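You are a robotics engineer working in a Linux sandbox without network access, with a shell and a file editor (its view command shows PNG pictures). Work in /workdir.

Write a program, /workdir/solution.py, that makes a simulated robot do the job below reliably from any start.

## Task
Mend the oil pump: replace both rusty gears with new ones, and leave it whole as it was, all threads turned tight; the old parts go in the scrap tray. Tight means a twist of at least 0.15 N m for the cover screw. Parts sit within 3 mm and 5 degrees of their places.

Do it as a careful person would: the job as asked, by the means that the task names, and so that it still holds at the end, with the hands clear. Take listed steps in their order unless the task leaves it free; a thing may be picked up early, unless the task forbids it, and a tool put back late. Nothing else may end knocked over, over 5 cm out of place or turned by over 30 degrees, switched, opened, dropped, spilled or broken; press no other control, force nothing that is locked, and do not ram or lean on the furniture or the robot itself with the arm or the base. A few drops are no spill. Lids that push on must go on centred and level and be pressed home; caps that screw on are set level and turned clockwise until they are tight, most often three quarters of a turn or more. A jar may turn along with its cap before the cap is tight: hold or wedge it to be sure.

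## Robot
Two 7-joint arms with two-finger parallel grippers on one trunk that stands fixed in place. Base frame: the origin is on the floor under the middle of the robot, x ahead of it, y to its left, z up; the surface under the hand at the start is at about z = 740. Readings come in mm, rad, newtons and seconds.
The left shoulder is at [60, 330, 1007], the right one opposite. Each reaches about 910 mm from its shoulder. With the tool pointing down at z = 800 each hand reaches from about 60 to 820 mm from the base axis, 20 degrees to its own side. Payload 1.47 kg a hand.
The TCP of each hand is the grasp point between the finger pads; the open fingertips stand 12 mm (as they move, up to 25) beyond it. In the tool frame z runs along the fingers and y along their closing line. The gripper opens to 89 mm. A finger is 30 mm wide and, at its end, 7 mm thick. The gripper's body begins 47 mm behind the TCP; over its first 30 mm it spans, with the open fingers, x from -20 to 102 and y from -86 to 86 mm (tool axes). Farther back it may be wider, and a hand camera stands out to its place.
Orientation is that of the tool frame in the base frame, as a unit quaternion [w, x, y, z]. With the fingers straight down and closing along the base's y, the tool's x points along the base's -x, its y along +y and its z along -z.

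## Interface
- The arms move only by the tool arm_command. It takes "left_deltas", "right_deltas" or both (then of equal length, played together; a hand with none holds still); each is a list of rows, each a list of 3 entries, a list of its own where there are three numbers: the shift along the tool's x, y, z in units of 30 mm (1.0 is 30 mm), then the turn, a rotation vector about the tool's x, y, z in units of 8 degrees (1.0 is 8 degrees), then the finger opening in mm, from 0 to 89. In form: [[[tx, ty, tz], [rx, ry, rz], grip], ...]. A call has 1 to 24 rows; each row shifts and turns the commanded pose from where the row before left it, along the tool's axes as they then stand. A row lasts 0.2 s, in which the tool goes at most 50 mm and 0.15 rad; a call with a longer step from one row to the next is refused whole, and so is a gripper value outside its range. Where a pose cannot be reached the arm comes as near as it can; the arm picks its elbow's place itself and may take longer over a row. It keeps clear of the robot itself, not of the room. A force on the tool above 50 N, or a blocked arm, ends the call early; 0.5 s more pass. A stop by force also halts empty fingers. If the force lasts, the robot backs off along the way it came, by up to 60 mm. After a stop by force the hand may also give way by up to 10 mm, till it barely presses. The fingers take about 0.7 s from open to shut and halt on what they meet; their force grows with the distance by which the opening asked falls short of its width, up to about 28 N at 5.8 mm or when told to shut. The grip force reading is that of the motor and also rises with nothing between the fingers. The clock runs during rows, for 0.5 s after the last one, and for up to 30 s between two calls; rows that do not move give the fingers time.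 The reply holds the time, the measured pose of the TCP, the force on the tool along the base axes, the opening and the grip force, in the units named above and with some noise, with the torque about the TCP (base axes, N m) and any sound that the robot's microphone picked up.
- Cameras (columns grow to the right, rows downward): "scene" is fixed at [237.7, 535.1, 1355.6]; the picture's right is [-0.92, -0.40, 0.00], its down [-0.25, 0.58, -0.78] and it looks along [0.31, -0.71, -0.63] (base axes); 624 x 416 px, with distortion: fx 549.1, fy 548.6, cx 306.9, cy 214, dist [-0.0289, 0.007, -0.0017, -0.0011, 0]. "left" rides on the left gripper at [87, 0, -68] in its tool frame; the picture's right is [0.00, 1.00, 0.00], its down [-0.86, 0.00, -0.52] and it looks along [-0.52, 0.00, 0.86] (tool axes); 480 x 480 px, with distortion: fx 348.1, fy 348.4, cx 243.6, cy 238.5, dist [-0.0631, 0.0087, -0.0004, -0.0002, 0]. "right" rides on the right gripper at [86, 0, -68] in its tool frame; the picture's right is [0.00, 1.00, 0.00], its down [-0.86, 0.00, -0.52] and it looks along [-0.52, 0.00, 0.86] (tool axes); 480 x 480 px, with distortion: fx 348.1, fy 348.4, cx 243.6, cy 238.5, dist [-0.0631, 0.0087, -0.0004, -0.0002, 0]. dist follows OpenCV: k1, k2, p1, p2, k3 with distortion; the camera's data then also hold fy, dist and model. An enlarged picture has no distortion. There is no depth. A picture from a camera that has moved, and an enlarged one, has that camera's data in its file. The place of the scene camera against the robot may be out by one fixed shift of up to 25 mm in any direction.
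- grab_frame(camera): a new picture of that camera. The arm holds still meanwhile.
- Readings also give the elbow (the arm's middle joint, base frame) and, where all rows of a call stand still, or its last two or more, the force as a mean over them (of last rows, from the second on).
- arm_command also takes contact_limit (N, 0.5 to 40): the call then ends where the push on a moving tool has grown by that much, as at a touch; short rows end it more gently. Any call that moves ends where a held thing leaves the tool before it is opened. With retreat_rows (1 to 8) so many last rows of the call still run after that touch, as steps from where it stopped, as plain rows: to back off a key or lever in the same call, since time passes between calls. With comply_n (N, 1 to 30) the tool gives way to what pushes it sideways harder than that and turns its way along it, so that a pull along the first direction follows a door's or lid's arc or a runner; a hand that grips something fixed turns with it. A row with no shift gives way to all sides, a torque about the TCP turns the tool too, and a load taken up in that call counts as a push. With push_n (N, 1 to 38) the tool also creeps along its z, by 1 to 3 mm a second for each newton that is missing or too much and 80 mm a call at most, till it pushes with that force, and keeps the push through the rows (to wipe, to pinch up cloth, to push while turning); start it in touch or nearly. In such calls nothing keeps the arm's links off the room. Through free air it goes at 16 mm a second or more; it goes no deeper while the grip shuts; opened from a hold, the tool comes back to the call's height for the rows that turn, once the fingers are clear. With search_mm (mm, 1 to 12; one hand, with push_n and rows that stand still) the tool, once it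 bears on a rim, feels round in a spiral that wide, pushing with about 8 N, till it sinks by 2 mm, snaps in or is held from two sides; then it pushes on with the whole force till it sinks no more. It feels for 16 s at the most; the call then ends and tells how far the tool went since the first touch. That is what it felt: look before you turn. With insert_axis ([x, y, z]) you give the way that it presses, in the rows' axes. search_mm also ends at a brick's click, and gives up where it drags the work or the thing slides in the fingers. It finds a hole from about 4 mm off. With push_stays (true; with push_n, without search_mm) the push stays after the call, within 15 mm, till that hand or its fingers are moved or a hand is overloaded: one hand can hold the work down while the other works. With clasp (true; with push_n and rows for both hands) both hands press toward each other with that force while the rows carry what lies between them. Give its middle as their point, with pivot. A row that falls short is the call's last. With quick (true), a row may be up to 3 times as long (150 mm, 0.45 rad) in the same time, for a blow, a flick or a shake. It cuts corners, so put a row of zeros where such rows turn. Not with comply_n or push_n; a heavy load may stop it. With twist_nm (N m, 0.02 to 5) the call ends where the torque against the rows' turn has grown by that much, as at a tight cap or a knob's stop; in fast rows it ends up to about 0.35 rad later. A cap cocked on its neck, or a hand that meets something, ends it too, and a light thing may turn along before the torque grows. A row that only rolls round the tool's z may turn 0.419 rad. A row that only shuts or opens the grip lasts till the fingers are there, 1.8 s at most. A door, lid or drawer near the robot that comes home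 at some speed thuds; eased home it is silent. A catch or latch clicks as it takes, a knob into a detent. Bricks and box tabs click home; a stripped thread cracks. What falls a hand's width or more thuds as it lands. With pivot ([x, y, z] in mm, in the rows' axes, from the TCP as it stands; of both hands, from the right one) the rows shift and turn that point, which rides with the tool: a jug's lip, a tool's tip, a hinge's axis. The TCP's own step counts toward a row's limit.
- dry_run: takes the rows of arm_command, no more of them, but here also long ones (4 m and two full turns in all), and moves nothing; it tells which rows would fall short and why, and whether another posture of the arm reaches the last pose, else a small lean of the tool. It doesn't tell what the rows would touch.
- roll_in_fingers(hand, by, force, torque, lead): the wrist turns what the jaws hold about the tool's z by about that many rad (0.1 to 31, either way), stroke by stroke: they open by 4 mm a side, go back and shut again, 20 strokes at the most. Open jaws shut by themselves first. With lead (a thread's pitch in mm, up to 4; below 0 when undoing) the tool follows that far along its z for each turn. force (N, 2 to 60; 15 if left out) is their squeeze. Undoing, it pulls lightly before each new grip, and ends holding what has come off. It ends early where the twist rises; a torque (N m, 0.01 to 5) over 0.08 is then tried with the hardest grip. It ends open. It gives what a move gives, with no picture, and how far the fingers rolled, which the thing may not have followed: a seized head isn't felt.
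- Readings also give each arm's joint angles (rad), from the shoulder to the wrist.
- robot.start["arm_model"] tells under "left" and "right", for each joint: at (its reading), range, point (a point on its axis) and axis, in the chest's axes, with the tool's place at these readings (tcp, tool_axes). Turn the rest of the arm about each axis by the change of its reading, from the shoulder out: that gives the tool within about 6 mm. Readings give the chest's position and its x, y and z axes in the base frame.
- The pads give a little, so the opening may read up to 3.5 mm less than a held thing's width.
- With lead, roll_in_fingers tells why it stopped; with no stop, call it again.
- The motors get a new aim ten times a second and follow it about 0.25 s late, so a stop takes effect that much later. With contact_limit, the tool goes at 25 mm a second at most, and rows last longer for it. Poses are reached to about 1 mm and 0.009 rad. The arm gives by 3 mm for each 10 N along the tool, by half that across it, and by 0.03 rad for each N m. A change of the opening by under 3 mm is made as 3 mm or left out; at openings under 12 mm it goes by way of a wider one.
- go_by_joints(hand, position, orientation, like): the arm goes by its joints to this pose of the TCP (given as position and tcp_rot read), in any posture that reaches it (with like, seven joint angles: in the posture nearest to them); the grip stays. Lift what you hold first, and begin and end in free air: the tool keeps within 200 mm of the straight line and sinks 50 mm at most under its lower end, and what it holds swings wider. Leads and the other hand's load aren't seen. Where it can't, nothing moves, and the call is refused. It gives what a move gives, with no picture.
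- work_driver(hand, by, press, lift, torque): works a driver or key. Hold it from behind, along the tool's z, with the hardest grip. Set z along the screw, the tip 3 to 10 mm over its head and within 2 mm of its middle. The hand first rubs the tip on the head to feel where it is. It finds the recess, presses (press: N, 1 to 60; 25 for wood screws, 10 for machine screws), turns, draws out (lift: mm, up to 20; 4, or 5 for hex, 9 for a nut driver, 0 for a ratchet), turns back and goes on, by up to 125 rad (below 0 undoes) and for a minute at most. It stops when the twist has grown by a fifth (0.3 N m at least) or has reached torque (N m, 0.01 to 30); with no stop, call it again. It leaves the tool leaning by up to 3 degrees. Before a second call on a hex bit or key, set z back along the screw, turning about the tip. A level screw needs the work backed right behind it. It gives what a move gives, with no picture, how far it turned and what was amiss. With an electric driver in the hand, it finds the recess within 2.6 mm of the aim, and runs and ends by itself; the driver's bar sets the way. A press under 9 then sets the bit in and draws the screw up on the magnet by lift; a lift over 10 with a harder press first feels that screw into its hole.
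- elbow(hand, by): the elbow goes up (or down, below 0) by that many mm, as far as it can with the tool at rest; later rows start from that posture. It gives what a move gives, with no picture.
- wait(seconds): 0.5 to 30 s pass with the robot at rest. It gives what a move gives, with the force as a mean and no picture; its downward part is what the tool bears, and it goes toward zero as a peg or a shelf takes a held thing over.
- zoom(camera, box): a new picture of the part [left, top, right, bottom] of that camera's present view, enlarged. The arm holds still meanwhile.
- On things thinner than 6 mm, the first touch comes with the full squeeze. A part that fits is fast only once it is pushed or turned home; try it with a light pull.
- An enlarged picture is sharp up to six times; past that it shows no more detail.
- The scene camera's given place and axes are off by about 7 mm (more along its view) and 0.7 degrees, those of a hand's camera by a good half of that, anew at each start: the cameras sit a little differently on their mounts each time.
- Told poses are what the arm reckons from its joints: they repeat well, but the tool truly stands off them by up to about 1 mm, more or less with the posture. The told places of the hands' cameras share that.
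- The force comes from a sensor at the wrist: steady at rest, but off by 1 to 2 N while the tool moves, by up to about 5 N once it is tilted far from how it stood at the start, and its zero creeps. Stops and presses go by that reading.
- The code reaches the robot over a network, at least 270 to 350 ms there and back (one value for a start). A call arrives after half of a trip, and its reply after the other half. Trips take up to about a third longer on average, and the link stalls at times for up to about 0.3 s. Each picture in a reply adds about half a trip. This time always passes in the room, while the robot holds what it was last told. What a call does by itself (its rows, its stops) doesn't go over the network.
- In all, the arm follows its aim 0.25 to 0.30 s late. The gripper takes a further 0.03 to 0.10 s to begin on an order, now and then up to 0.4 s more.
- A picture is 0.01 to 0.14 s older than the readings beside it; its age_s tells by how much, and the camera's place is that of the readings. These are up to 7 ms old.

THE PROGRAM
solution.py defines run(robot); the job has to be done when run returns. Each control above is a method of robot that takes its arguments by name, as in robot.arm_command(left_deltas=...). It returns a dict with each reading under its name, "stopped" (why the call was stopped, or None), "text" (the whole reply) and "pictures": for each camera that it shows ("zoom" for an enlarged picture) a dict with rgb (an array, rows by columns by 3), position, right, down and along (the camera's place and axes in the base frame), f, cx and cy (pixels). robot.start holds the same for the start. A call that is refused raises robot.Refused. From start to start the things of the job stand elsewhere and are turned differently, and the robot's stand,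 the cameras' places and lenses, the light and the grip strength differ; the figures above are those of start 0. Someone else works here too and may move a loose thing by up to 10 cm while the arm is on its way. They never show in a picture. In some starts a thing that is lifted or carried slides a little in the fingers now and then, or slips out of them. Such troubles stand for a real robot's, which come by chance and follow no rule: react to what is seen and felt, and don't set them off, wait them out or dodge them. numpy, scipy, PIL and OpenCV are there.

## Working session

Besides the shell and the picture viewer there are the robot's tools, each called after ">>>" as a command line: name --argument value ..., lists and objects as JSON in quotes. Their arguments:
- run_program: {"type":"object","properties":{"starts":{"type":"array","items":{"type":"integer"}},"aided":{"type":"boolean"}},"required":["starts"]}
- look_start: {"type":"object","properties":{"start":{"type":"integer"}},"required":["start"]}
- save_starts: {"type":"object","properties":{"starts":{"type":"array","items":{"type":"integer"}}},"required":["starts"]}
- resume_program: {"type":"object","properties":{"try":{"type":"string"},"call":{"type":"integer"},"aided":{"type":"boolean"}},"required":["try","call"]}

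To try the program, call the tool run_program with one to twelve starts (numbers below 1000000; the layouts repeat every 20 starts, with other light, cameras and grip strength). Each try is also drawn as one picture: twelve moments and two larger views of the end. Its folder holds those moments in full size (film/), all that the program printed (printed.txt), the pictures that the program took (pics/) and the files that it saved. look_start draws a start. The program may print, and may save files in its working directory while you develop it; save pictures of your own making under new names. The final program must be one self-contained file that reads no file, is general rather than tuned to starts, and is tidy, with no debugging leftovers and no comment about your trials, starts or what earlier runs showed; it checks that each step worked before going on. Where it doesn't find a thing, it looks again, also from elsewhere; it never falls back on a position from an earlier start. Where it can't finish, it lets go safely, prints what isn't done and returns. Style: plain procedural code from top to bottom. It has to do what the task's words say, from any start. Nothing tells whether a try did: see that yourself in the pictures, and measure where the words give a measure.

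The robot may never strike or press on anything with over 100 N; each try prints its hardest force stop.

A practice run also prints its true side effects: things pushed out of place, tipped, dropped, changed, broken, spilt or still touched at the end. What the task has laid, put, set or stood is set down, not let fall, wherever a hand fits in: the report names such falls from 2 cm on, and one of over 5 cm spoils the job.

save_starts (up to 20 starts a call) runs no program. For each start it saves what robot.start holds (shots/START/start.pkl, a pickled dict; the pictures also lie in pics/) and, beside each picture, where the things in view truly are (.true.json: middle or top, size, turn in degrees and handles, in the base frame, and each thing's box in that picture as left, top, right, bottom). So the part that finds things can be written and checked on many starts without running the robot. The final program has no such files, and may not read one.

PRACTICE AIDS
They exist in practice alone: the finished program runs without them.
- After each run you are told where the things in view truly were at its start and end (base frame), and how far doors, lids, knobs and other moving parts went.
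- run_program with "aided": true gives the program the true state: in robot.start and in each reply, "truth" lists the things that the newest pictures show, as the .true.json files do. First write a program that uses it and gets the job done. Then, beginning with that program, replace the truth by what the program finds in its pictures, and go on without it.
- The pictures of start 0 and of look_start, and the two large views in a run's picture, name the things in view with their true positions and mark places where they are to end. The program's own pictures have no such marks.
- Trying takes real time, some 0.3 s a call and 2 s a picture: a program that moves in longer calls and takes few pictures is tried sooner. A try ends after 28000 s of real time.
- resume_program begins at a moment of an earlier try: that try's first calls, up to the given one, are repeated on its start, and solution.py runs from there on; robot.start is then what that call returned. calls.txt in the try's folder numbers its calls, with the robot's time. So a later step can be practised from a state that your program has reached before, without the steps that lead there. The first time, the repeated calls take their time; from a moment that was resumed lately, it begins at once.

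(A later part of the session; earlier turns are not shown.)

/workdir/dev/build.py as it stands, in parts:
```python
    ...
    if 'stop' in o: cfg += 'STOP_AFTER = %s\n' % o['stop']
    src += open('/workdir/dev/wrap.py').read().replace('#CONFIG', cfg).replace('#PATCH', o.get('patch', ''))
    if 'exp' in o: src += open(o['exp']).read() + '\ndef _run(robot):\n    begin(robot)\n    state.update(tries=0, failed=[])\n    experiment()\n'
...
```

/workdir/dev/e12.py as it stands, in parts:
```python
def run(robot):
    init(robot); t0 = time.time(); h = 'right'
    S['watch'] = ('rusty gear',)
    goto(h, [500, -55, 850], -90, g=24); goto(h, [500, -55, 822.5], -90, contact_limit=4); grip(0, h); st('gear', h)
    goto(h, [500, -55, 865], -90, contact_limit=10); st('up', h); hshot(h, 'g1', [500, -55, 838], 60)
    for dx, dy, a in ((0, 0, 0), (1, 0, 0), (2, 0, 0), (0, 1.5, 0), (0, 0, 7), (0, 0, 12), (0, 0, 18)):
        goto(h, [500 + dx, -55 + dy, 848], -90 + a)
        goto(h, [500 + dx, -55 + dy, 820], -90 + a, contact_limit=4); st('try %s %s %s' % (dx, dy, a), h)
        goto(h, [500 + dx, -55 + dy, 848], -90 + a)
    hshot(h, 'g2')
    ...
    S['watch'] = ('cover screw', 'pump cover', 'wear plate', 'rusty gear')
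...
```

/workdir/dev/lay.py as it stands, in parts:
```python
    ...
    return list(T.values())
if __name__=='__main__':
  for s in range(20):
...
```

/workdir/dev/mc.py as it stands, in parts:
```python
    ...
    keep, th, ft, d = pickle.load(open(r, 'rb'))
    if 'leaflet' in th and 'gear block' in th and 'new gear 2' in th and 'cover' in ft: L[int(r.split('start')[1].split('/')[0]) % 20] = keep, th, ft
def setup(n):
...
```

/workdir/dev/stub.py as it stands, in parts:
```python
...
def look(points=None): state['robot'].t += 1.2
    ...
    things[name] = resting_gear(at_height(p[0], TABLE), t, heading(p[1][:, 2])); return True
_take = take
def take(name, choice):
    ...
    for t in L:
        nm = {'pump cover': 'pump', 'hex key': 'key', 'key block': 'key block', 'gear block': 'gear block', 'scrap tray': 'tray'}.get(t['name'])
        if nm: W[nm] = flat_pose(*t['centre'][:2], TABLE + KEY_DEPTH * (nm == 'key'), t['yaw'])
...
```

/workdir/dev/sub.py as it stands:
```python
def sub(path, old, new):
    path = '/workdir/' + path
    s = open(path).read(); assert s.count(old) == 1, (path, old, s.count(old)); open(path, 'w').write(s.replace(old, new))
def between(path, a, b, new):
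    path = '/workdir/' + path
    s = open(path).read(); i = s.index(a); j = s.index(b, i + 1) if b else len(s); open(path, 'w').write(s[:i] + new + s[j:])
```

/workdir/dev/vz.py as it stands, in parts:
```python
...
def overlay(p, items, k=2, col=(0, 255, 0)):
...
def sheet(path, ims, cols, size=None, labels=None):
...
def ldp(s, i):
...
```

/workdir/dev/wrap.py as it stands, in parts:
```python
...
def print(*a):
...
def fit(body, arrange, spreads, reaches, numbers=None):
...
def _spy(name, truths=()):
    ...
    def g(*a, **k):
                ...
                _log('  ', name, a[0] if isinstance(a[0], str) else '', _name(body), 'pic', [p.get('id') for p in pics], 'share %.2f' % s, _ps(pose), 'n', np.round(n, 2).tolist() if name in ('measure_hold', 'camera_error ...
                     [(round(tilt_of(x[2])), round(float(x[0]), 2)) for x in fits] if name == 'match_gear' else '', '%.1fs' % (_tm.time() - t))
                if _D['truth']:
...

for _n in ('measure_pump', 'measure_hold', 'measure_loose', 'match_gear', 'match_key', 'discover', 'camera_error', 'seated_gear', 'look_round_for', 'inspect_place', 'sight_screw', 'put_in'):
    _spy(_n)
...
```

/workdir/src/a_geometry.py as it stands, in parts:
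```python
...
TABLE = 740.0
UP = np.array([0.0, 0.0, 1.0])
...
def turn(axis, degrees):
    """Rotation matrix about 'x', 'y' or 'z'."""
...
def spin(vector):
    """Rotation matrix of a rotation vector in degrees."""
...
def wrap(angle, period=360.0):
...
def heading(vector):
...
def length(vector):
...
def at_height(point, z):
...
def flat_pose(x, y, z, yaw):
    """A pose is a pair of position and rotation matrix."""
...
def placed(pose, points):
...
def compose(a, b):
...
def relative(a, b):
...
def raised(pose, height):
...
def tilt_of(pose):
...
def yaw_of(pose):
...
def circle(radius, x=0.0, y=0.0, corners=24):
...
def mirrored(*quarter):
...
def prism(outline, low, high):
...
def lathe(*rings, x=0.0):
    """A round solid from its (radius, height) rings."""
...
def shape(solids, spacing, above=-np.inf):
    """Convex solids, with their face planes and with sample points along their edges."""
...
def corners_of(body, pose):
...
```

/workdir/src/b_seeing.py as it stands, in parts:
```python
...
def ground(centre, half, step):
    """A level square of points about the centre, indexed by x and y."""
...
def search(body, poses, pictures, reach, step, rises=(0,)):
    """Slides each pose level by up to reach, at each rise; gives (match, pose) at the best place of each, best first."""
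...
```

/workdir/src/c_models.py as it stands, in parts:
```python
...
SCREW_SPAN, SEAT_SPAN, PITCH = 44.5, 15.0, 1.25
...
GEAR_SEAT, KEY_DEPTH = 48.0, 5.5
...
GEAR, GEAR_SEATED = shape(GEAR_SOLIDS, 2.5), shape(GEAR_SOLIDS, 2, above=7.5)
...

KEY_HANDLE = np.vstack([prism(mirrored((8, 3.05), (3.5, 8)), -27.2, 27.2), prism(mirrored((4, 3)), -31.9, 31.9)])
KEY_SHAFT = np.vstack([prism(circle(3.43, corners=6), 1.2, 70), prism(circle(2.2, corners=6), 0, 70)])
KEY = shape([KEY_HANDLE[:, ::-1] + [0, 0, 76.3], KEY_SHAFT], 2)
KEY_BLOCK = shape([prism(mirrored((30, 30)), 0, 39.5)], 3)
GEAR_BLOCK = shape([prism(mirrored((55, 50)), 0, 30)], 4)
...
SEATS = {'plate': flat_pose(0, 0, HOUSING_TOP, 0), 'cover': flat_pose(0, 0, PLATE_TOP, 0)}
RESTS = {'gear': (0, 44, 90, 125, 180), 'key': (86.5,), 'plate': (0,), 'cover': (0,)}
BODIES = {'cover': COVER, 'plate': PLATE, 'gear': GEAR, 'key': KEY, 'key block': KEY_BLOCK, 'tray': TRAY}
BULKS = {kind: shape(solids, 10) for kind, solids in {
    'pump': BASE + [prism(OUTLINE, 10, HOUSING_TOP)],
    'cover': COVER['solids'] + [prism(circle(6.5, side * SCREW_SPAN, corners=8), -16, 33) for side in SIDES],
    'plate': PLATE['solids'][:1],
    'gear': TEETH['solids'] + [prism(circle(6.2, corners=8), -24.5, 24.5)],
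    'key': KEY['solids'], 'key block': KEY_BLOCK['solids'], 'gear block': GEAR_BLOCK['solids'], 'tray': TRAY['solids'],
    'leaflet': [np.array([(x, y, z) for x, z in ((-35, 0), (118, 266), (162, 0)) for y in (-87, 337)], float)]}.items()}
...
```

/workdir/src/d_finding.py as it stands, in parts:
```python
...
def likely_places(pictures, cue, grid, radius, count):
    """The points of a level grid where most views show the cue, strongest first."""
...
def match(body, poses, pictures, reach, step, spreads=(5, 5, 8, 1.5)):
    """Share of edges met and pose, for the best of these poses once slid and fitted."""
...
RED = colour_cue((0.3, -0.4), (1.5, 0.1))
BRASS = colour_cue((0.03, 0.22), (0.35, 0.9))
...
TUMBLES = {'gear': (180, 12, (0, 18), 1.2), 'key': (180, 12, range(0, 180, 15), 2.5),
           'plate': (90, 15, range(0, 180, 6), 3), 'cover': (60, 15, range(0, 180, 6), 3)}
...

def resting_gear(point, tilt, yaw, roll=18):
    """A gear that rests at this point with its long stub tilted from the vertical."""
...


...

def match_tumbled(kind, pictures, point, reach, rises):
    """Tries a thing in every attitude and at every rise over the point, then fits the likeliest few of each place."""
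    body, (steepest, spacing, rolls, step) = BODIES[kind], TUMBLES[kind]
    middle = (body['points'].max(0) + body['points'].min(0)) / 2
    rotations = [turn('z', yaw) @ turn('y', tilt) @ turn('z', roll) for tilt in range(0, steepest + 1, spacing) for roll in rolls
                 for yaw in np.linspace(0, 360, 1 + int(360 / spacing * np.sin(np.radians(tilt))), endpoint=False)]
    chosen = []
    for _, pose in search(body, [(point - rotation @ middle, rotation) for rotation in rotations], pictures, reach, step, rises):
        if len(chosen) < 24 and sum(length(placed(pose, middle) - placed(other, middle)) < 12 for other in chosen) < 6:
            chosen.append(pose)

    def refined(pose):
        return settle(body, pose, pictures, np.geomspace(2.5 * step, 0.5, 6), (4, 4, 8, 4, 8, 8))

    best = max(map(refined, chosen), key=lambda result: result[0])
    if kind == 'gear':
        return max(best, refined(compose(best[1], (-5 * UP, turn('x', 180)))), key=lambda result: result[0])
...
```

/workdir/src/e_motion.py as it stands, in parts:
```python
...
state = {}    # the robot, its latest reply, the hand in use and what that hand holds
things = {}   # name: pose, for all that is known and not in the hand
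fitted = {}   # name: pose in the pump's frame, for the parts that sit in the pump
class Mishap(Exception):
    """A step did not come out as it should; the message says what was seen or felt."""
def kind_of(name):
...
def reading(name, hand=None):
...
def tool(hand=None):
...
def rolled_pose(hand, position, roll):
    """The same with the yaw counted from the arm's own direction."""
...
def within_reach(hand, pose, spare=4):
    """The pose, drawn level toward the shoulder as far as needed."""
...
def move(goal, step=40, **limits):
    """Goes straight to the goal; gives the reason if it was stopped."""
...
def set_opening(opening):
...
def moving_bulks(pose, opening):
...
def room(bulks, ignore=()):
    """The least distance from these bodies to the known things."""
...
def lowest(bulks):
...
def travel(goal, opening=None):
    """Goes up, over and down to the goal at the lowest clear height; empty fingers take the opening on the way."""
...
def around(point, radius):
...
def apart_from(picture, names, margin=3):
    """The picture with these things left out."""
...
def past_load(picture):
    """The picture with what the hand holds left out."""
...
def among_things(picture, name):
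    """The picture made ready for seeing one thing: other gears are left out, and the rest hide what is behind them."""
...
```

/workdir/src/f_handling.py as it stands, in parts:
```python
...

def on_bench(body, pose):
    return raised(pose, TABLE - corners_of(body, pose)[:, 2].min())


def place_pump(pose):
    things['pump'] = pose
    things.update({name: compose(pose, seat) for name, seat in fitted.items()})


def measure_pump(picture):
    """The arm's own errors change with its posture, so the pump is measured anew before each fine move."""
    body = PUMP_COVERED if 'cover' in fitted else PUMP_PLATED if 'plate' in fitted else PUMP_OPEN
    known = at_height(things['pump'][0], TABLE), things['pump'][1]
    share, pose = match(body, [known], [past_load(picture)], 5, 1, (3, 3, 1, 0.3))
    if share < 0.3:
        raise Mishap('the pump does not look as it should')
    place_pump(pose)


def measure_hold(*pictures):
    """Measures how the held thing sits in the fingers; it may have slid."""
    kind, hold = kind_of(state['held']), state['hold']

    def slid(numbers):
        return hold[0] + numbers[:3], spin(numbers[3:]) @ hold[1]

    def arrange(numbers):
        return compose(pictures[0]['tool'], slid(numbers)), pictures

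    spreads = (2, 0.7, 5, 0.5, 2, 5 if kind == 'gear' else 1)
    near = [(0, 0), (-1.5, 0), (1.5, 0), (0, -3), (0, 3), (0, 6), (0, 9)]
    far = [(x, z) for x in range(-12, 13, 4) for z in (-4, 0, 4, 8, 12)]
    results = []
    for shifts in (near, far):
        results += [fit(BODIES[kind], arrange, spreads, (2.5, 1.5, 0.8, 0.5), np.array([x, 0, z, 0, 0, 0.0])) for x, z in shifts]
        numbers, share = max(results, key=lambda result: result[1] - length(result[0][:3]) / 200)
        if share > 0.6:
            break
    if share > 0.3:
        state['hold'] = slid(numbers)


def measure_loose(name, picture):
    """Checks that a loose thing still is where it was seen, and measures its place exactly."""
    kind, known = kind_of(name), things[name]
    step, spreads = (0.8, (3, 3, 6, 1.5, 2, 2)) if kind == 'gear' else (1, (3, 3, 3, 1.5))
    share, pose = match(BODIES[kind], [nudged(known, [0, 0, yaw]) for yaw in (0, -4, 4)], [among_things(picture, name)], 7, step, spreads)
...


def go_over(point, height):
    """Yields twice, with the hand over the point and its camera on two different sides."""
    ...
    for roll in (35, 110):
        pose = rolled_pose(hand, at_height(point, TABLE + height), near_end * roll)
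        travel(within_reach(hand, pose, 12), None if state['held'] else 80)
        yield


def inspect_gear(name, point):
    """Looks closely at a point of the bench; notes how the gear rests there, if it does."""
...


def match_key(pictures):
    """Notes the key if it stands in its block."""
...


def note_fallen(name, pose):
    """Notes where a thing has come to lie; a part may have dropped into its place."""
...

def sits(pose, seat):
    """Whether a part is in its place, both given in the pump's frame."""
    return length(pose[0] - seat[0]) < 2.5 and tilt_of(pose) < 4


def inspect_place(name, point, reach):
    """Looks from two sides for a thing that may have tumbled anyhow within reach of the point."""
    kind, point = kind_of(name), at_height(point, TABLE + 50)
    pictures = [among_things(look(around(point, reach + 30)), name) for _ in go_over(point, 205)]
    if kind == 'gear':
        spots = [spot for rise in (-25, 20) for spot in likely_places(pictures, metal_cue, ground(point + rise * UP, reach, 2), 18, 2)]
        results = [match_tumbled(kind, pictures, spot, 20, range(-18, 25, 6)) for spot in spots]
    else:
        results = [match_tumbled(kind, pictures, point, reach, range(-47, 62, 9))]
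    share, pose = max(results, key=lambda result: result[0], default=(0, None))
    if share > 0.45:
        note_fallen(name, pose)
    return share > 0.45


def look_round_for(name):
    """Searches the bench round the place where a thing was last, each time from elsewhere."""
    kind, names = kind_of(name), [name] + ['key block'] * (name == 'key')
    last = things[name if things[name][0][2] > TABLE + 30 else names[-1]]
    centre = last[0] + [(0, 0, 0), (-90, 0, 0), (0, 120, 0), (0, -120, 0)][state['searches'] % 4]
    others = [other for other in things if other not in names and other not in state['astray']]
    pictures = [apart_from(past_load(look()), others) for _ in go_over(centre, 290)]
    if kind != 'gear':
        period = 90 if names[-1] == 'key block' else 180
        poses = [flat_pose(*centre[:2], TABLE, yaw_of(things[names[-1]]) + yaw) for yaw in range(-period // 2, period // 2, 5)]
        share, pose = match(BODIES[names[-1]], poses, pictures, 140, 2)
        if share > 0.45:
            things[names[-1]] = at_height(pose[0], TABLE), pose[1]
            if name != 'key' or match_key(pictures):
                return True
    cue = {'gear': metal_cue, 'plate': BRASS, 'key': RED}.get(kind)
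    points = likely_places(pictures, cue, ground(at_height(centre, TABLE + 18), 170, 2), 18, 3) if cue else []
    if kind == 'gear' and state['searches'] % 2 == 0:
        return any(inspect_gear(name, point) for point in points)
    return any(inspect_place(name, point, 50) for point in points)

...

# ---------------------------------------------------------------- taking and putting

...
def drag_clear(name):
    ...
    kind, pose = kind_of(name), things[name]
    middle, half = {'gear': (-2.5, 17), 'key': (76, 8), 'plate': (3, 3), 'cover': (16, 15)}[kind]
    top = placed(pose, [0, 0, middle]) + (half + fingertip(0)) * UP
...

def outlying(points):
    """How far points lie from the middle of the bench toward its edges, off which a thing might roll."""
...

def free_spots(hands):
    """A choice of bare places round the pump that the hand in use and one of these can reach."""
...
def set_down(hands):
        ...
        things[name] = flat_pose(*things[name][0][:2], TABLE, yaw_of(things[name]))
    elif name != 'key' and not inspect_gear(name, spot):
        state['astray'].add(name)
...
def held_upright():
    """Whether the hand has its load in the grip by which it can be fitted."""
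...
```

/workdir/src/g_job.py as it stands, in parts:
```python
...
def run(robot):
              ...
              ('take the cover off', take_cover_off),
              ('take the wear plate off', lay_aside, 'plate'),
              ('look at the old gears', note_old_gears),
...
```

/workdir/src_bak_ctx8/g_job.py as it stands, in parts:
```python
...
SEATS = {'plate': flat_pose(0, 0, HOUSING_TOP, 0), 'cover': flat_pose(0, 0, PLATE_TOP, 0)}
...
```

View /workdir/v/a.png

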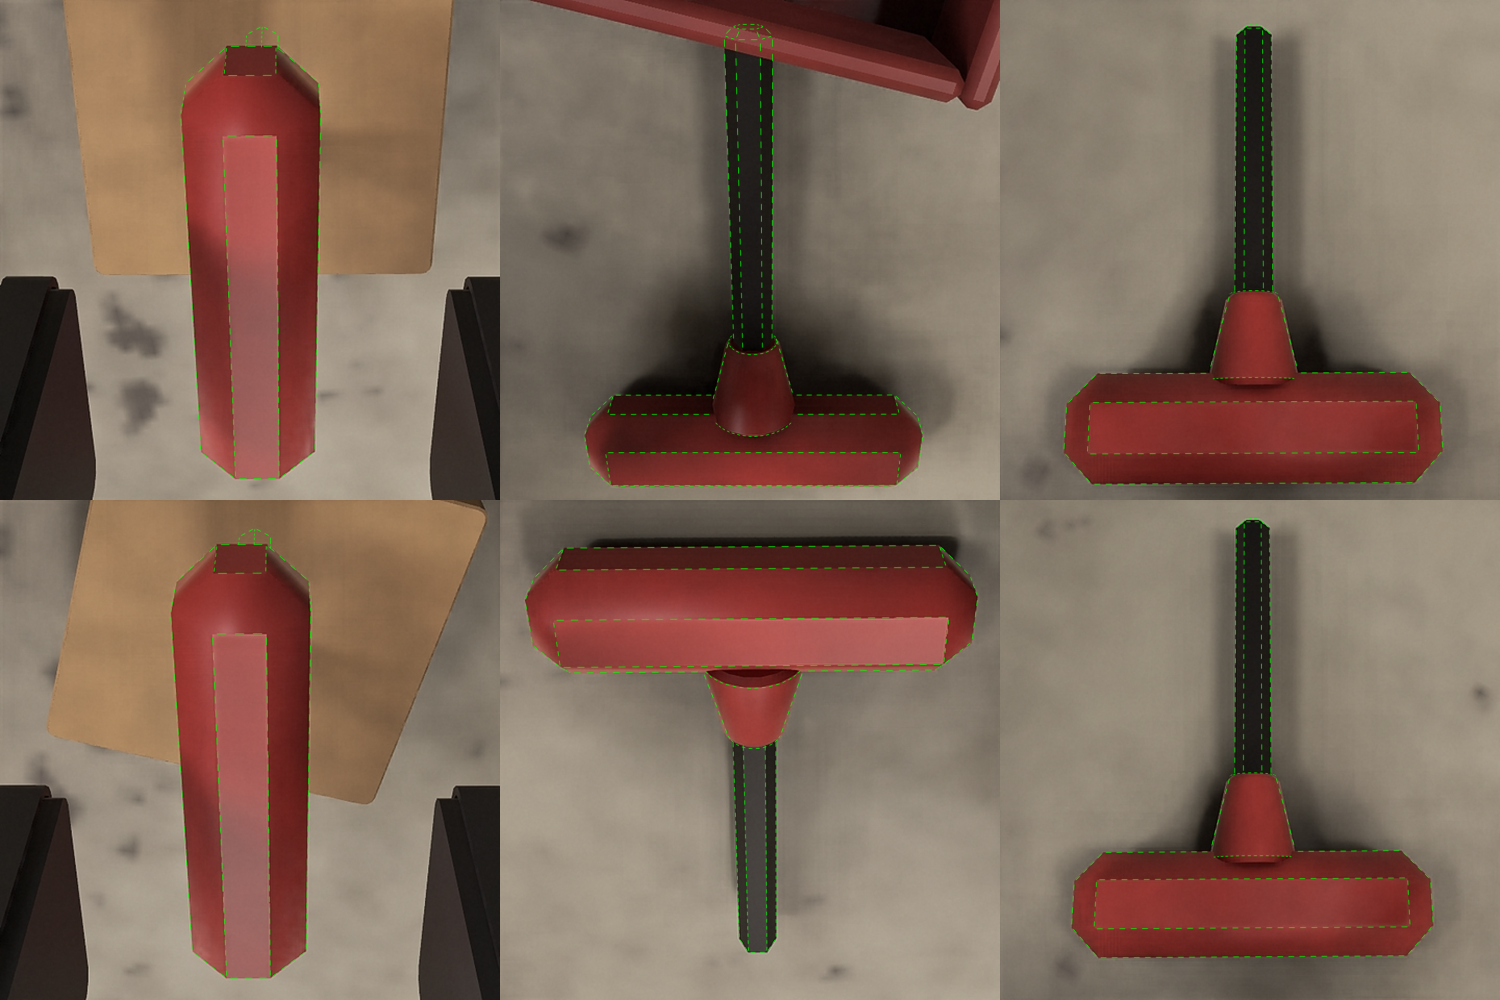

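```bash
cd /workdir && python3 - <<'E'
import sys; sys.path.insert(0,'dev')
from sub import *
between('src/c_models.py','KEY_HANDLE = ','KEY_BLOCK = ','''KEY_HANDLE = np.vstack([prism(mirrored((9, 3), (4, 8)), -27, 27), prism(mirrored((3.9, 2.9)), -32, 32)])
KEY_SHAFT = np.vstack([prism(circle(3.43, corners=6), 1.2, 70), prism(circle(2.2, corners=6), 0, 70)])
KEY = shape([KEY_HANDLE[:, ::-1] + [0, 0, 75.4], KEY_SHAFT, lathe((4.3, 52.4), (8.2, 67.4))], 2)
''')
sub('src/c_models.py',"'key': (86.5,)","'key': (90,)")
sub('src/c_models.py',"'key': KEY['solids'],","'key': KEY['solids'][:2],")
s=open('src/f_handling.py').read().replace('76.3','75.4').replace("'key': (76, 8)","'key': (75.4, 8)"); open('src/f_handling.py','w').write(s)
between('src/f_handling.py','def measure_hold','def measure_loose','''def measure_hold(*pictures):
    """Measures how the held thing sits in the fingers; it may have slid, most likely downward."""
    kind, hold, pads = kind_of(state['held']), state['hold'], np.array([0, 0, 15])
    down = turn('y', heading(-pictures[0]['tool'][1][2, ::-2]))

    def slid(numbers):
        rotation = spin(numbers[3:])
        return pads + down @ numbers[:3] + rotation @ (hold[0] - pads), rotation @ hold[1]

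    def arrange(numbers):
        return compose(pictures[0]['tool'], slid(numbers)), pictures

    spreads = (0.4 if kind == 'key' else 2, 0.7, 5, 0.5, 2, 5 if kind == 'gear' else 1)
    near = [(0, 0), (-1.5, 0), (1.5, 0), (0, -3), (0, 3), (0, 6), (0, 9)]
    far = [(x, z) for x in range(-12, 13, 4) for z in (-4, 0, 4, 8, 12, 16)]
    results = []
    for shifts in (near, far):
        results += [fit(BODIES[kind], arrange, spreads, (2.5, 1.5, 0.8, 0.5), np.array([x, 0, z, 0, 0, 0.0])) for x, z in shifts]
        numbers, share = max(results, key=lambda result: result[1] - abs(result[0][0]) / 60 - abs(result[0][2]) / 300)
        if share > 0.6:
            break
    if share > 0.3:
        state['hold'] = slid(numbers)
    return share, numbers


''')
E
cat > /tmp/t5.py <<'E'
exec(open('/workdir/dev/vz.py').read())
exec(open('/workdir/src/e_motion.py').read()); exec(open('/workdir/src/f_handling.py').read())
import re,os
for run in sys.argv[1:]:
    f=f'/workdir/runs/{run}/log.txt'; f=f if os.path.exists(f) else f.replace('log','printed')
    out=[]; hold=None
    for l in open(f):
        if re.search(r' take key ',l): hold=None
        m=re.search(r'measure_hold +KEY pic (\[.*?\]) share ([\d.]+)',l)
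        if not m: continue
        ps=[ldp(run,i) for i in eval(m.group(1))]
        state.update(held='key',hold=hold or ps[0]['hold'])
        s,n=measure_hold(*ps); hold=state['hold']
        k=[t for t in ps[0]['truth'] if t['name']=='hex key'][0]
        c=placed(compose(ps[0]['tool'],hold),[0,0,42.2])
        out.append('%s>%.2f x%.1f z%.1f e%s'%(m.group(2),s,hold[0][0],hold[0][2],str(np.round(c-k['centre']).astype(int).tolist()).replace(' ','')))
    print(run,' | '.join(out))
E
python3 /tmp/t5.py 032_start54 032_start57 032_start59 033_start61 033_start62 033_start67 030_start42
```

```text
032_start54 0.79>0.79 x-0.3 z69.4 e[0,-1,1] | 0.79>0.78 x0.2 z69.9 e[0,0,0] | 0.67>0.64 x0.3 z69.8 e[0,0,0] | 0.69>0.68 x-0.0 z72.6 e[0,0,0] | 0.67>0.65 x0.3 z72.4 e[0,-1,0] | 0.68>0.66 x1.0 z72.0 e[0,0,0] | 0.83>0.82 x1.2 z71.7 e[0,0,1] | 0.67>0.65 x0.3 z74.8 e[0,0,0] | 0.70>0.68 x0.1 z79.5 e[0,0,0] | 0.70>0.67 x0.3 z79.6 e[0,-1,0] | 0.81>0.81 x0.4 z79.5 e[0,0,0]
032_start57 0.74>0.72 x0.1 z68.4 e[1,0,0] | 0.79>0.78 x-0.6 z74.5 e[0,1,0] | 0.79>0.77 x-0.6 z74.7 e[0,0,0] | 0.82>0.82 x-0.7 z74.7 e[-1,1,-1] | 0.84>0.81 x-0.5 z77.0 e[1,1,0] | 0.84>0.83 x-0.5 z77.0 e[0,1,0] | 0.71>0.71 x-0.5 z76.8 e[1,0,0] | 0.79>0.77 x-0.0 z69.8 e[0,1,0] | 0.78>0.77 x-0.1 z70.0 e[0,0,0] | 0.84>0.84 x-0.1 z69.9 e[0,1,0] | 0.85>0.84 x0.0 z72.5 e[0,0,0] | 0.85>0.84 x1.0 z76.6 e[0,1,0] | 0.86>0.85 x0.7 z80.7 e[0,0,1] | 0.87>0.87 x0.6 z80.7 e[1,1,0] | 0.70>0.72 x0.6 z80.7 e[1,0,0]
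032_start59 0.76>0.76 x0.4 z69.2 e[0,0,0] | 0.74>0.73 x0.4 z69.3 e[0,-1,0] | 0.80>0.78 x0.4 z69.4 e[0,0,0] | 0.80>0.79 x0.7 z71.8 e[0,0,0] | 0.79>0.79 x0.4 z71.8 e[0,0,0] | 0.61>0.61 x0.4 z71.8 e[-1,0,1] | 0.76>0.76 x-0.4 z69.0 e[0,-1,1] | 0.77>0.76 x0.5 z74.3 e[0,0,0] | 0.78>0.77 x0.2 z74.7 e[-1,0,0] | 0.87>0.88 x0.6 z81.2 e[0,-1,0] | 0.86>0.87 x0.4 z81.3 e[-1,0,1] | 0.87>0.88 x0.4 z81.4 e[0,0,0] | 0.81>0.81 x0.4 z81.4 e[0,-1,1]
033_start61 0.67>0.78 x67.9 z13.6 e[-1,0,2] | 0.61>0.79 x39.1 z73.8 e[0,0,1] | 0.85>0.86 x-1.0 z68.3 e[0,0,0] | 0.77>0.89 x-69.4 z15.0 e[1,1,1] | 0.58>0.64 x40.5 z69.8 e[-5,0,0] | 0.60>0.63 x40.0 z70.3 e[-4,-1,0] | 0.83>0.85 x0.3 z68.8 e[1,0,1] | 0.68>0.78 x68.0 z14.5 e[-1,0,1]
033_start62 0.70>0.83 x-67.5 z4.8 e[0,0,0]
033_start67 0.71>0.82 x67.1 z3.8 e[-1,2,2] | 0.56>0.75 x45.0 z64.2 e[-1,0,0] | 0.61>0.77 x45.1 z64.0 e[-1,1,-1] | 0.60>0.74 x45.0 z64.1 e[-1,0,0] | 0.60>0.76 x45.0 z64.1 e[-1,0,0] | 0.59>0.74 x44.9 z64.1 e[-1,0,0] | 0.60>0.78 x45.0 z64.0 e[0,0,-1] | 0.62>0.78 x45.0 z64.0 e[0,-1,0] | 0.60>0.77 x45.0 z64.0 e[0,1,0]
030_start42 0.84>0.84 x-0.3 z69.5 e[0,-1,0] | 0.86>0.86 x-0.3 z69.1 e[0,0,0] | 0.87>0.87 x-0.3 z69.1 e[0,0,0] | 0.86>0.86 x-0.2 z68.7 e[0,1,0] | 0.79>0.80 x-0.1 z68.6 e[0,0,0] | 0.81>0.81 x-0.4 z69.4 e[-1,0,0] | 0.81>0.81 x-0.2 z70.0 e[-1,0,0] | 0.86>0.86 x-0.1 z70.0 e[0,0,0] | 0.86>0.86 x-0.0 z70.0 e[0,0,0] | 0.78>0.79 x0.1 z70.0 e[0,0,0]
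```

```bash
cd /workdir && python3 - <<'E'
import sys; sys.path.insert(0,'dev')
from sub import *
sub('src/f_handling.py',"(0.4 if kind == 'key' else 2,","(0.4 if kind == 'key' and held_upright() else 2,")
sub('src/f_handling.py',"        if share > 0.6:\n            break","        if share > (0.6 if held_upright() else 0.7):\n            break")
sub('src/f_handling.py',"        state['hold'] = slid(numbers)\n    return share, numbers\n","        state['hold'] = slid(numbers)\n    return share, numbers  #DEV\n")
between('src/d_finding.py','def resting_gear','def match_tumbled','''def on_bench(body, pose):
    return raised(pose, TABLE - corners_of(body, pose)[:, 2].min())


def centred(body, point, rotation):
    """The pose that has the middle of the body at the point."""
    return point - rotation @ (body['points'].max(0) + body['points'].min(0)) / 2, rotation


def match_resting(kind, pictures, point, reach):
    """Tries all the ways in which a thing can rest on the bare bench near the point."""
    body, found = BODIES[kind], []
    step, spacing, spreads = (0.8, 10, (3, 3, 6, 1.5, 2, 2)) if kind == 'gear' else (1.5, 4, (5, 5, 8, 1.5))
    for tilt, roll in [(tilt, 90) for tilt in RESTS[kind]] + [(90, 0)] * (kind == 'gear'):
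        yaws = range(0, 360, spacing) if tilt % 180 else range(0, 36, 6) if kind == 'gear' else range(0, 180, spacing)
        poses = [on_bench(body, centred(body, point, turn('z', yaw) @ turn('y', tilt) @ turn('z', roll))) for yaw in yaws]
        found.append(match(body, poses, pictures, reach, step, spreads))
    share, pose = max(found, key=lambda result: result[0])
    return share, on_bench(body, pose)


''')
between('src/d_finding.py',"    middle = (body['points'].max(0) + body['points'].min(0)) / 2\n    rotations","    def refined",'''    rotations = [turn('z', yaw) @ turn('y', tilt) @ turn('z', roll) for tilt in range(0, steepest + 1, spacing) for roll in rolls
                 for yaw in np.linspace(0, 360, 1 + int(360 / spacing * np.sin(np.radians(tilt))), endpoint=False)]
    chosen = []
    for _, pose in search(body, [centred(body, point, rotation) for rotation in rotations], pictures, reach, step, rises):
        if len(chosen) < 24 and sum(length(pose[0] - other[0]) < 12 for other in chosen) < 6:
            chosen += [pose] * (corners_of(body, pose)[:, 2].min() > TABLE - 12)

''')
sub('src/d_finding.py',"chosen += [pose] * (corners_of(body, pose)[:, 2].min() > TABLE - 12)","if corners_of(body, pose)[:, 2].min() > TABLE - 12:\n                chosen.append(pose)")
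sub('src/d_finding.py',"best = max(map(refined, chosen), key=lambda result: result[0])\n    if kind == 'gear':","best = max(map(refined, chosen), key=lambda result: result[0], default=(0, None))\n    if kind == 'gear' and chosen:")
sub('src/f_handling.py','''def on_bench(body, pose):
    return raised(pose, TABLE - corners_of(body, pose)[:, 2].min())


''','')
sub('src/f_handling.py',"""        pose = rolled_pose(hand, at_height(point, TABLE + height), near_end * roll)
        travel(within_reach(hand, pose, 12), None if state['held'] else 80)
""","""        poses = (within_reach(hand, rolled_pose(hand, at_height(point, z), near_end * roll), 12) for z in np.arange(TABLE + height, 1120, 20))
        travel(next(pose for pose in poses if pose[0][2] > 1090 or room(moving_bulks(pose, 80)) > 8), None if state['held'] else 80)
""")
between('src/f_handling.py','def inspect_gear','def match_key','')
between('src/f_handling.py','def note_fallen','# ---------------------------------------------------------------- taking','''def sits(pose, seat):
    """Whether a part is in its place, both given in the pump's frame."""
    return length(pose[0] - seat[0]) < 2.5 and tilt_of(pose) < 4


def note_place(name, pose):
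    """Notes where a thing has come to lie; a part may have dropped into its seat."""
    things[name] = compose(pose, (6 * UP, turn('x', 180))) if name == 'plate' and tilt_of(pose) > 90 else pose
    seat = relative(things['pump'], things[name])
    x, y, z = seat[0]
    in_cavity = kind_of(name) == 'gear' and np.hypot(abs(x) - SEAT_SPAN, y) < 4 and z < GEAR_SEAT + 14 and tilt_of(seat) < 10
    if in_cavity or name in SEATS and sits(seat, SEATS[name]):
        fitted[name] = seat


def inspect(name, point, reach):
    """Looks from two sides for a thing within reach of the point, at rest on the bench or else tumbled anyhow."""
    kind, point = kind_of(name), at_height(point, TABLE + 22)
    radius = reach + (24 if kind == 'gear' else 60)
    pictures = [among_things(look(around(point, radius)), name) for _ in go_over(point, 92 + radius)]
    spots, rises = [point], range(-18, 25, 6) if kind == 'gear' else range(-18, 91, 9)
    if kind == 'gear' and reach > 20:
        spots = [spot for rise in (3, 48) for spot in likely_places(pictures, metal_cue, ground(point + rise * UP, reach, 2), 18, 2)]
        reach = 20
    results = [(0, None)] + [match_resting(kind, pictures, spot, reach) for spot in spots]
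    for spot in spots:
        if max(share for share, _ in results) < 0.6:
            share, pose = match_tumbled(kind, pictures, spot, reach, rises)
            results.append((share - 0.05, pose))
    share, pose = max(results, key=lambda result: result[0])
    if share > 0.45:
        note_place(name, pose)
    return share > 0.45


def outlying(points):
    """How far points lie from the middle of the bench toward its edges, off which a thing might roll."""
    return (abs(points - things['pump'][0])[..., :2] - [120, 200]).clip(0).max(-1)


def look_round_for(name):
    """Searches the bench round the place where a thing was last, each time from elsewhere."""
    in_block = name == 'key' and length(things['key'][0] - things['key block'][0]) < 12
    kind, sought = kind_of(name), 'key block' if in_block else name
    centre = things[name][0] + [*[(0, 0), (0, 160), (0, -160), (-120, 0), (0, 300), (100, 0)][state['searches'] % 6], 0]
    others = [other for other in things if other not in (name, sought) and other not in state['astray']]
    pictures = [apart_from(past_load(look()), others) for _ in go_over(centre, 290)]
    cue = {'gear': metal_cue, 'plate': BRASS, 'key': RED}.get(kind)
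    points = likely_places(pictures, cue, ground(at_height(centre, TABLE + 18), 220, 2), 18, 6) if cue else []
    if not cue or in_block:
        half = 45 if sought == 'key block' else 90
        poses = [flat_pose(*centre[:2], TABLE, yaw_of(things[sought]) + yaw) for yaw in range(-half, half, 5)]
        share, pose = match(BODIES[sought], poses, pictures, 160, 2)
        if share > 0.45 and sought != 'cover':
            things[sought] = at_height(pose[0], TABLE), pose[1]
            if not in_block or match_key(pictures):
                return True
        points += [pose[0]] * (sought == 'cover')
    return any(inspect(name, point, 16 if kind == 'gear' else 50) for point in [point for point in points if outlying(point) < 160][:3])


def seek(name):
    """Finds a thing that was moved or has slipped away; fingers that have caught it anew first put it down."""
    if not state['held'] and state['opening'] == 0 and reading('width') > 3:
        move((at_height(tool()[0], TABLE + 30), tool()[1]), 5, contact_limit=3)
        set_opening(state['release'])
    kind, last, searches = kind_of(name), things[name], state['searches']
    bulks = [(BULKS[kind], last)]
    awkward = lowest(bulks) > TABLE + KEY_DEPTH + 1 or name != 'key' and room(bulks, [name]) < 10
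    place = last[0] if searches < 2 else things['pump' if searches % 4 < 2 else 'tray'][0]
    if not (kind in TUMBLES and (awkward or searches) and inspect(name, place, 80) or look_round_for(name)):
        state['searches'] += 1
        raise Mishap(f'the {name} is not to be seen')
    state['astray'].discard(name)
    state['searches'] = 0


''')
s=open('src/f_handling.py').read()
i=s.rindex('def outlying'); j=s.index('def free_spots'); s=s[:i]+s[j:]
s=s.replace("not inspect_gear(name, spot)","not inspect(name, spot, 16)").replace("place = last[0] if searches < 2 else things['pump' if searches % 4 < 2 else 'tray'][0]\n    if not (kind in TUMBLES and (awkward or searches) and inspect(name, place, 80) or look_round_for(name)):",
"place = [last[0] if awkward else None, things['pump'][0], things['tray'][0], last[0]][searches % 4]\n    if not (kind in TUMBLES and place is not None and inspect(name, place, 80) or look_round_for(name)):")
open('src/f_handling.py','w').write(s)
sub('src/g_job.py',"inspect_gear(name, point)","inspect(name, point, 16)")
s=open('dev/wrap.py').read().replace("'match_gear', 'match_key'","'match_resting', 'match_tumbled', 'match_key'").replace("name == 'match_gear'","name == 'match_resting' and len(fits) > 1").replace("'inspect_place', ","").replace("note_fallen","note_place").replace("'look_round_for', ","")
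open('dev/wrap.py','w').write(s)
s=open('dev/stub.py').read().replace("def inspect_gear(name, point):","def resting_gear(point, tilt, yaw): return on_bench(GEAR, (point, turn('z', yaw) @ turn('y', tilt) @ turn('z', 18)))\ndef inspect(name, point, reach=0):").replace("inspect_gear(","inspect(").replace("_take = take","def seek(name): state['astray'].discard(name); print('   dragged', name)\n_take = take"); open('dev/stub.py','w').write(s)
s=open('dev/mc.py').read().replace("L = {}","def resting_gear(point, tilt, yaw): return on_bench(GEAR, (point, turn('z', yaw) @ turn('y', tilt) @ turn('z', 18)))\nL = {}"); open('dev/mc.py','w').write(s)
E
sed -i 's/state.update(held=.key.,hold=hold or ps\[0\]\[.hold.\])/state.update(held="key",hold=hold or ps[0]["hold"],width=16)/' /tmp/t5.py; python3 /tmp/t5.py 033_start61
cat > dev/ins.py <<'E'
"""ins.py run name pic1 pic2 [reach]: replays inspect() on saved pictures"""
exec(open('/workdir/dev/vz.py').read())
exec(open('/workdir/src/e_motion.py').read()); exec(open('/workdir/src/f_handling.py').read())
def replay(run,name,ids,reach,point=None):
    global look,go_over
    ps=[ldp(run,i) for i in ids]
    things.clear(); things.update(ps[0]['things']); fitted.clear(); fitted.update(ps[0]['fitted']); state.update(astray={name},held=None)
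    it=iter(ps); look=lambda pts=None: next(it); go_over=lambda *a: ps
    log=[]
    for fn in ('match_resting','match_tumbled'):
        f=ORIG.setdefault(fn,globals()[fn])
        def g(*a,f=f,fn=fn):
            r=f(*a); log.append('%s%.2f'%(fn[6],r[0])); return r
        globals()[fn]=g
    t=time.time(); ok=inspect(name,ps[0]['tool'][0] if point is None else point,reach); kind=kind_of(name)
    mid=placed(things[name],(BODIES[kind]['points'].max(0)+BODIES[kind]['points'].min(0))/2)
    tn={'key':'hex key','plate':'wear plate','cover':'pump cover'}.get(name,'new gear' if 'new' in name else 'rusty gear')
    tr=sorted([t for p in ps for t in p['truth'] if t['name']==tn and 'centre' in t],key=lambda t:length(np.array(t['centre'])-(mid if ok else ps[0]['tool'][0])))[:1]
    print(run,name,ids,ok,log,(mid.round().tolist(),round(tilt_of(things[name])),name in fitted) if ok else '','T',[(t['centre'],t['tilt']) for t in tr],'%.0fs'%(time.time()-t),flush=True)
    return ps,ok
ORIG={}
if __name__=='__main__' and len(sys.argv)>3:
    ps,ok=replay(sys.argv[1],sys.argv[2],[int(a) for a in sys.argv[3:5]],int(sys.argv[5]) if len(sys.argv)>5 else 80)
    sheet('/workdir/v/a.png',[overlay(p,[(BODIES[kind_of(sys.argv[2])],things[sys.argv[2]])]*ok) for p in ps],2,560)
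E
(python3 dev/ins.py 032_start54 'new gear 1' 73 74; python3 dev/ins.py 033_start61 key 42 43; python3 dev/ins.py 033_start61 key 28 29 50 ) & (python3 dev/ins.py 033_start62 key 18 19;  python3 dev/ins.py 033_start67 key 22 23 50; python3 dev/ins.py 033_start64 key 38 39 50); wait
```

```text
033_start61 0.67>0.81 x66.8 z15.2 e[0,1,0] | 0.61>0.80 x39.2 z73.7 e[0,0,1] | 0.85>0.86 x-1.0 z68.3 e[0,0,0] | 0.77>0.91 x-70.0 z15.3 e[1,0,1] | 0.58>0.78 x36.2 z73.3 e[0,0,0] | 0.60>0.77 x36.0 z73.5 e[0,0,0] | 0.83>0.85 x0.3 z68.8 e[1,0,1] | 0.68>0.80 x67.2 z15.3 e[0,0,0]
032_start54 new gear 1 [73, 74] True ['r0.09', 'r0.23', 'r0.27', 'r0.01', 't0.39', 't0.27', 't0.41', 't0.74'] ([501.0, 64.0, 799.0], 147, False) T [([501.0, 65.0, 798.0], 147)] 69s
033_start62 key [18, 19] False ['r0.17', 't0.32']  T [([418.0, -186.0, 748.0], 90)] 118s
033_start67 key [22, 23] True ['r0.89'] ([473.0, -18.0, 748.0], 90, False) T [([474.0, -18.0, 748.0], 90)] 0s
033_start64 key [38, 39] True ['r0.72'] ([589.0, 434.0, 748.0], 90, False) T [([590.0, 433.0, 748.0], 90)] 0s
033_start61 key [42, 43] False ['r0.31', 't0.41']  T [([408.0, 20.0, 748.0], 90)] 122s
033_start61 key [28, 29] True ['r0.90'] ([672.0, 350.0, 748.0], 90, False) T [([672.0, 350.0, 748.0], 90)] 1sTraceback (most recent call last):
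  File "/workdir/dev/ins.py", line 24, in <module>
    sheet('/workdir/v/a.png',[overlay(p,[(BODIES[kind_of(sys.argv[2])],things[sys.argv[2]])]*ok) for p in ps],2,560)
                                        ~~~~~~~~~~~~~~~~~~~~~~~~~~~~~~~~~~~~~~~~~~~~~~~~~~~~^~~
TypeError: can't multiply sequence by non-int of type 'numpy.bool'
Traceback (most recent call last):
  File "/workdir/dev/ins.py", line 24, in <module>
    sheet('/workdir/v/a.png',[overlay(p,[(BODIES[kind_of(sys.argv[2])],things[sys.argv[2]])]*ok) for p in ps],2,560)
                                        ~~~~~~~~~~~~~~~~~~~~~~~~~~~~~~~~~~~~~~~~~~~~~~~~~~~~^~~
TypeError: can't multiply sequence by non-int of type 'numpy.bool'
Traceback (most recent call last):
  File "/workdir/dev/ins.py", line 24, in <module>
    sheet('/workdir/v/a.png',[overlay(p,[(BODIES[kind_of(sys.argv[2])],things[sys.argv[2]])]*ok) for p in ps],2,560)
                                        ~~~~~~~~~~~~~~~~~~~~~~~~~~~~~~~~~~~~~~~~~~~~~~~~~~~~^~~
TypeError: can't multiply sequence by non-int of type 'numpy.bool'
Traceback (most recent call last):
  File "/workdir/dev/ins.py", line 24, in <module>
    sheet('/workdir/v/a.png',[overlay(p,[(BODIES[kind_of(sys.argv[2])],things[sys.argv[2]])]*ok) for p in ps],2,560)
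                                        ~~~~~~~~~~~~~~~~~~~~~~~~~~~~~~~~~~~~~~~~~~~~~~~~~~~~^~~
TypeError: can't multiply sequence by non-int of type 'numpy.bool'
Traceback (most recent call last):
  File "/workdir/dev/ins.py", line 24, in <module>
    sheet('/workdir/v/a.png',[overlay(p,[(BODIES[kind_of(sys.argv[2])],things[sys.argv[2]])]*ok) for p in ps],2,560)
                                        ~~~~~~~~~~~~~~~~~~~~~~~~~~~~~~~~~~~~~~~~~~~~~~~~~~~~^~~
TypeError: can't multiply sequence by non-int of type 'numpy.bool'
Traceback (most recent call last):
  File "/workdir/dev/ins.py", line 24, in <module>
    sheet('/workdir/v/a.png',[overlay(p,[(BODIES[kind_of(sys.argv[2])],things[sys.argv[2]])]*ok) for p in ps],2,560)
                                        ~~~~~~~~~~~~~~~~~~~~~~~~~~~~~~~~~~~~~~~~~~~~~~~~~~~~^~~
TypeError: can't multiply sequence by non-int of type 'numpy.bool'
```

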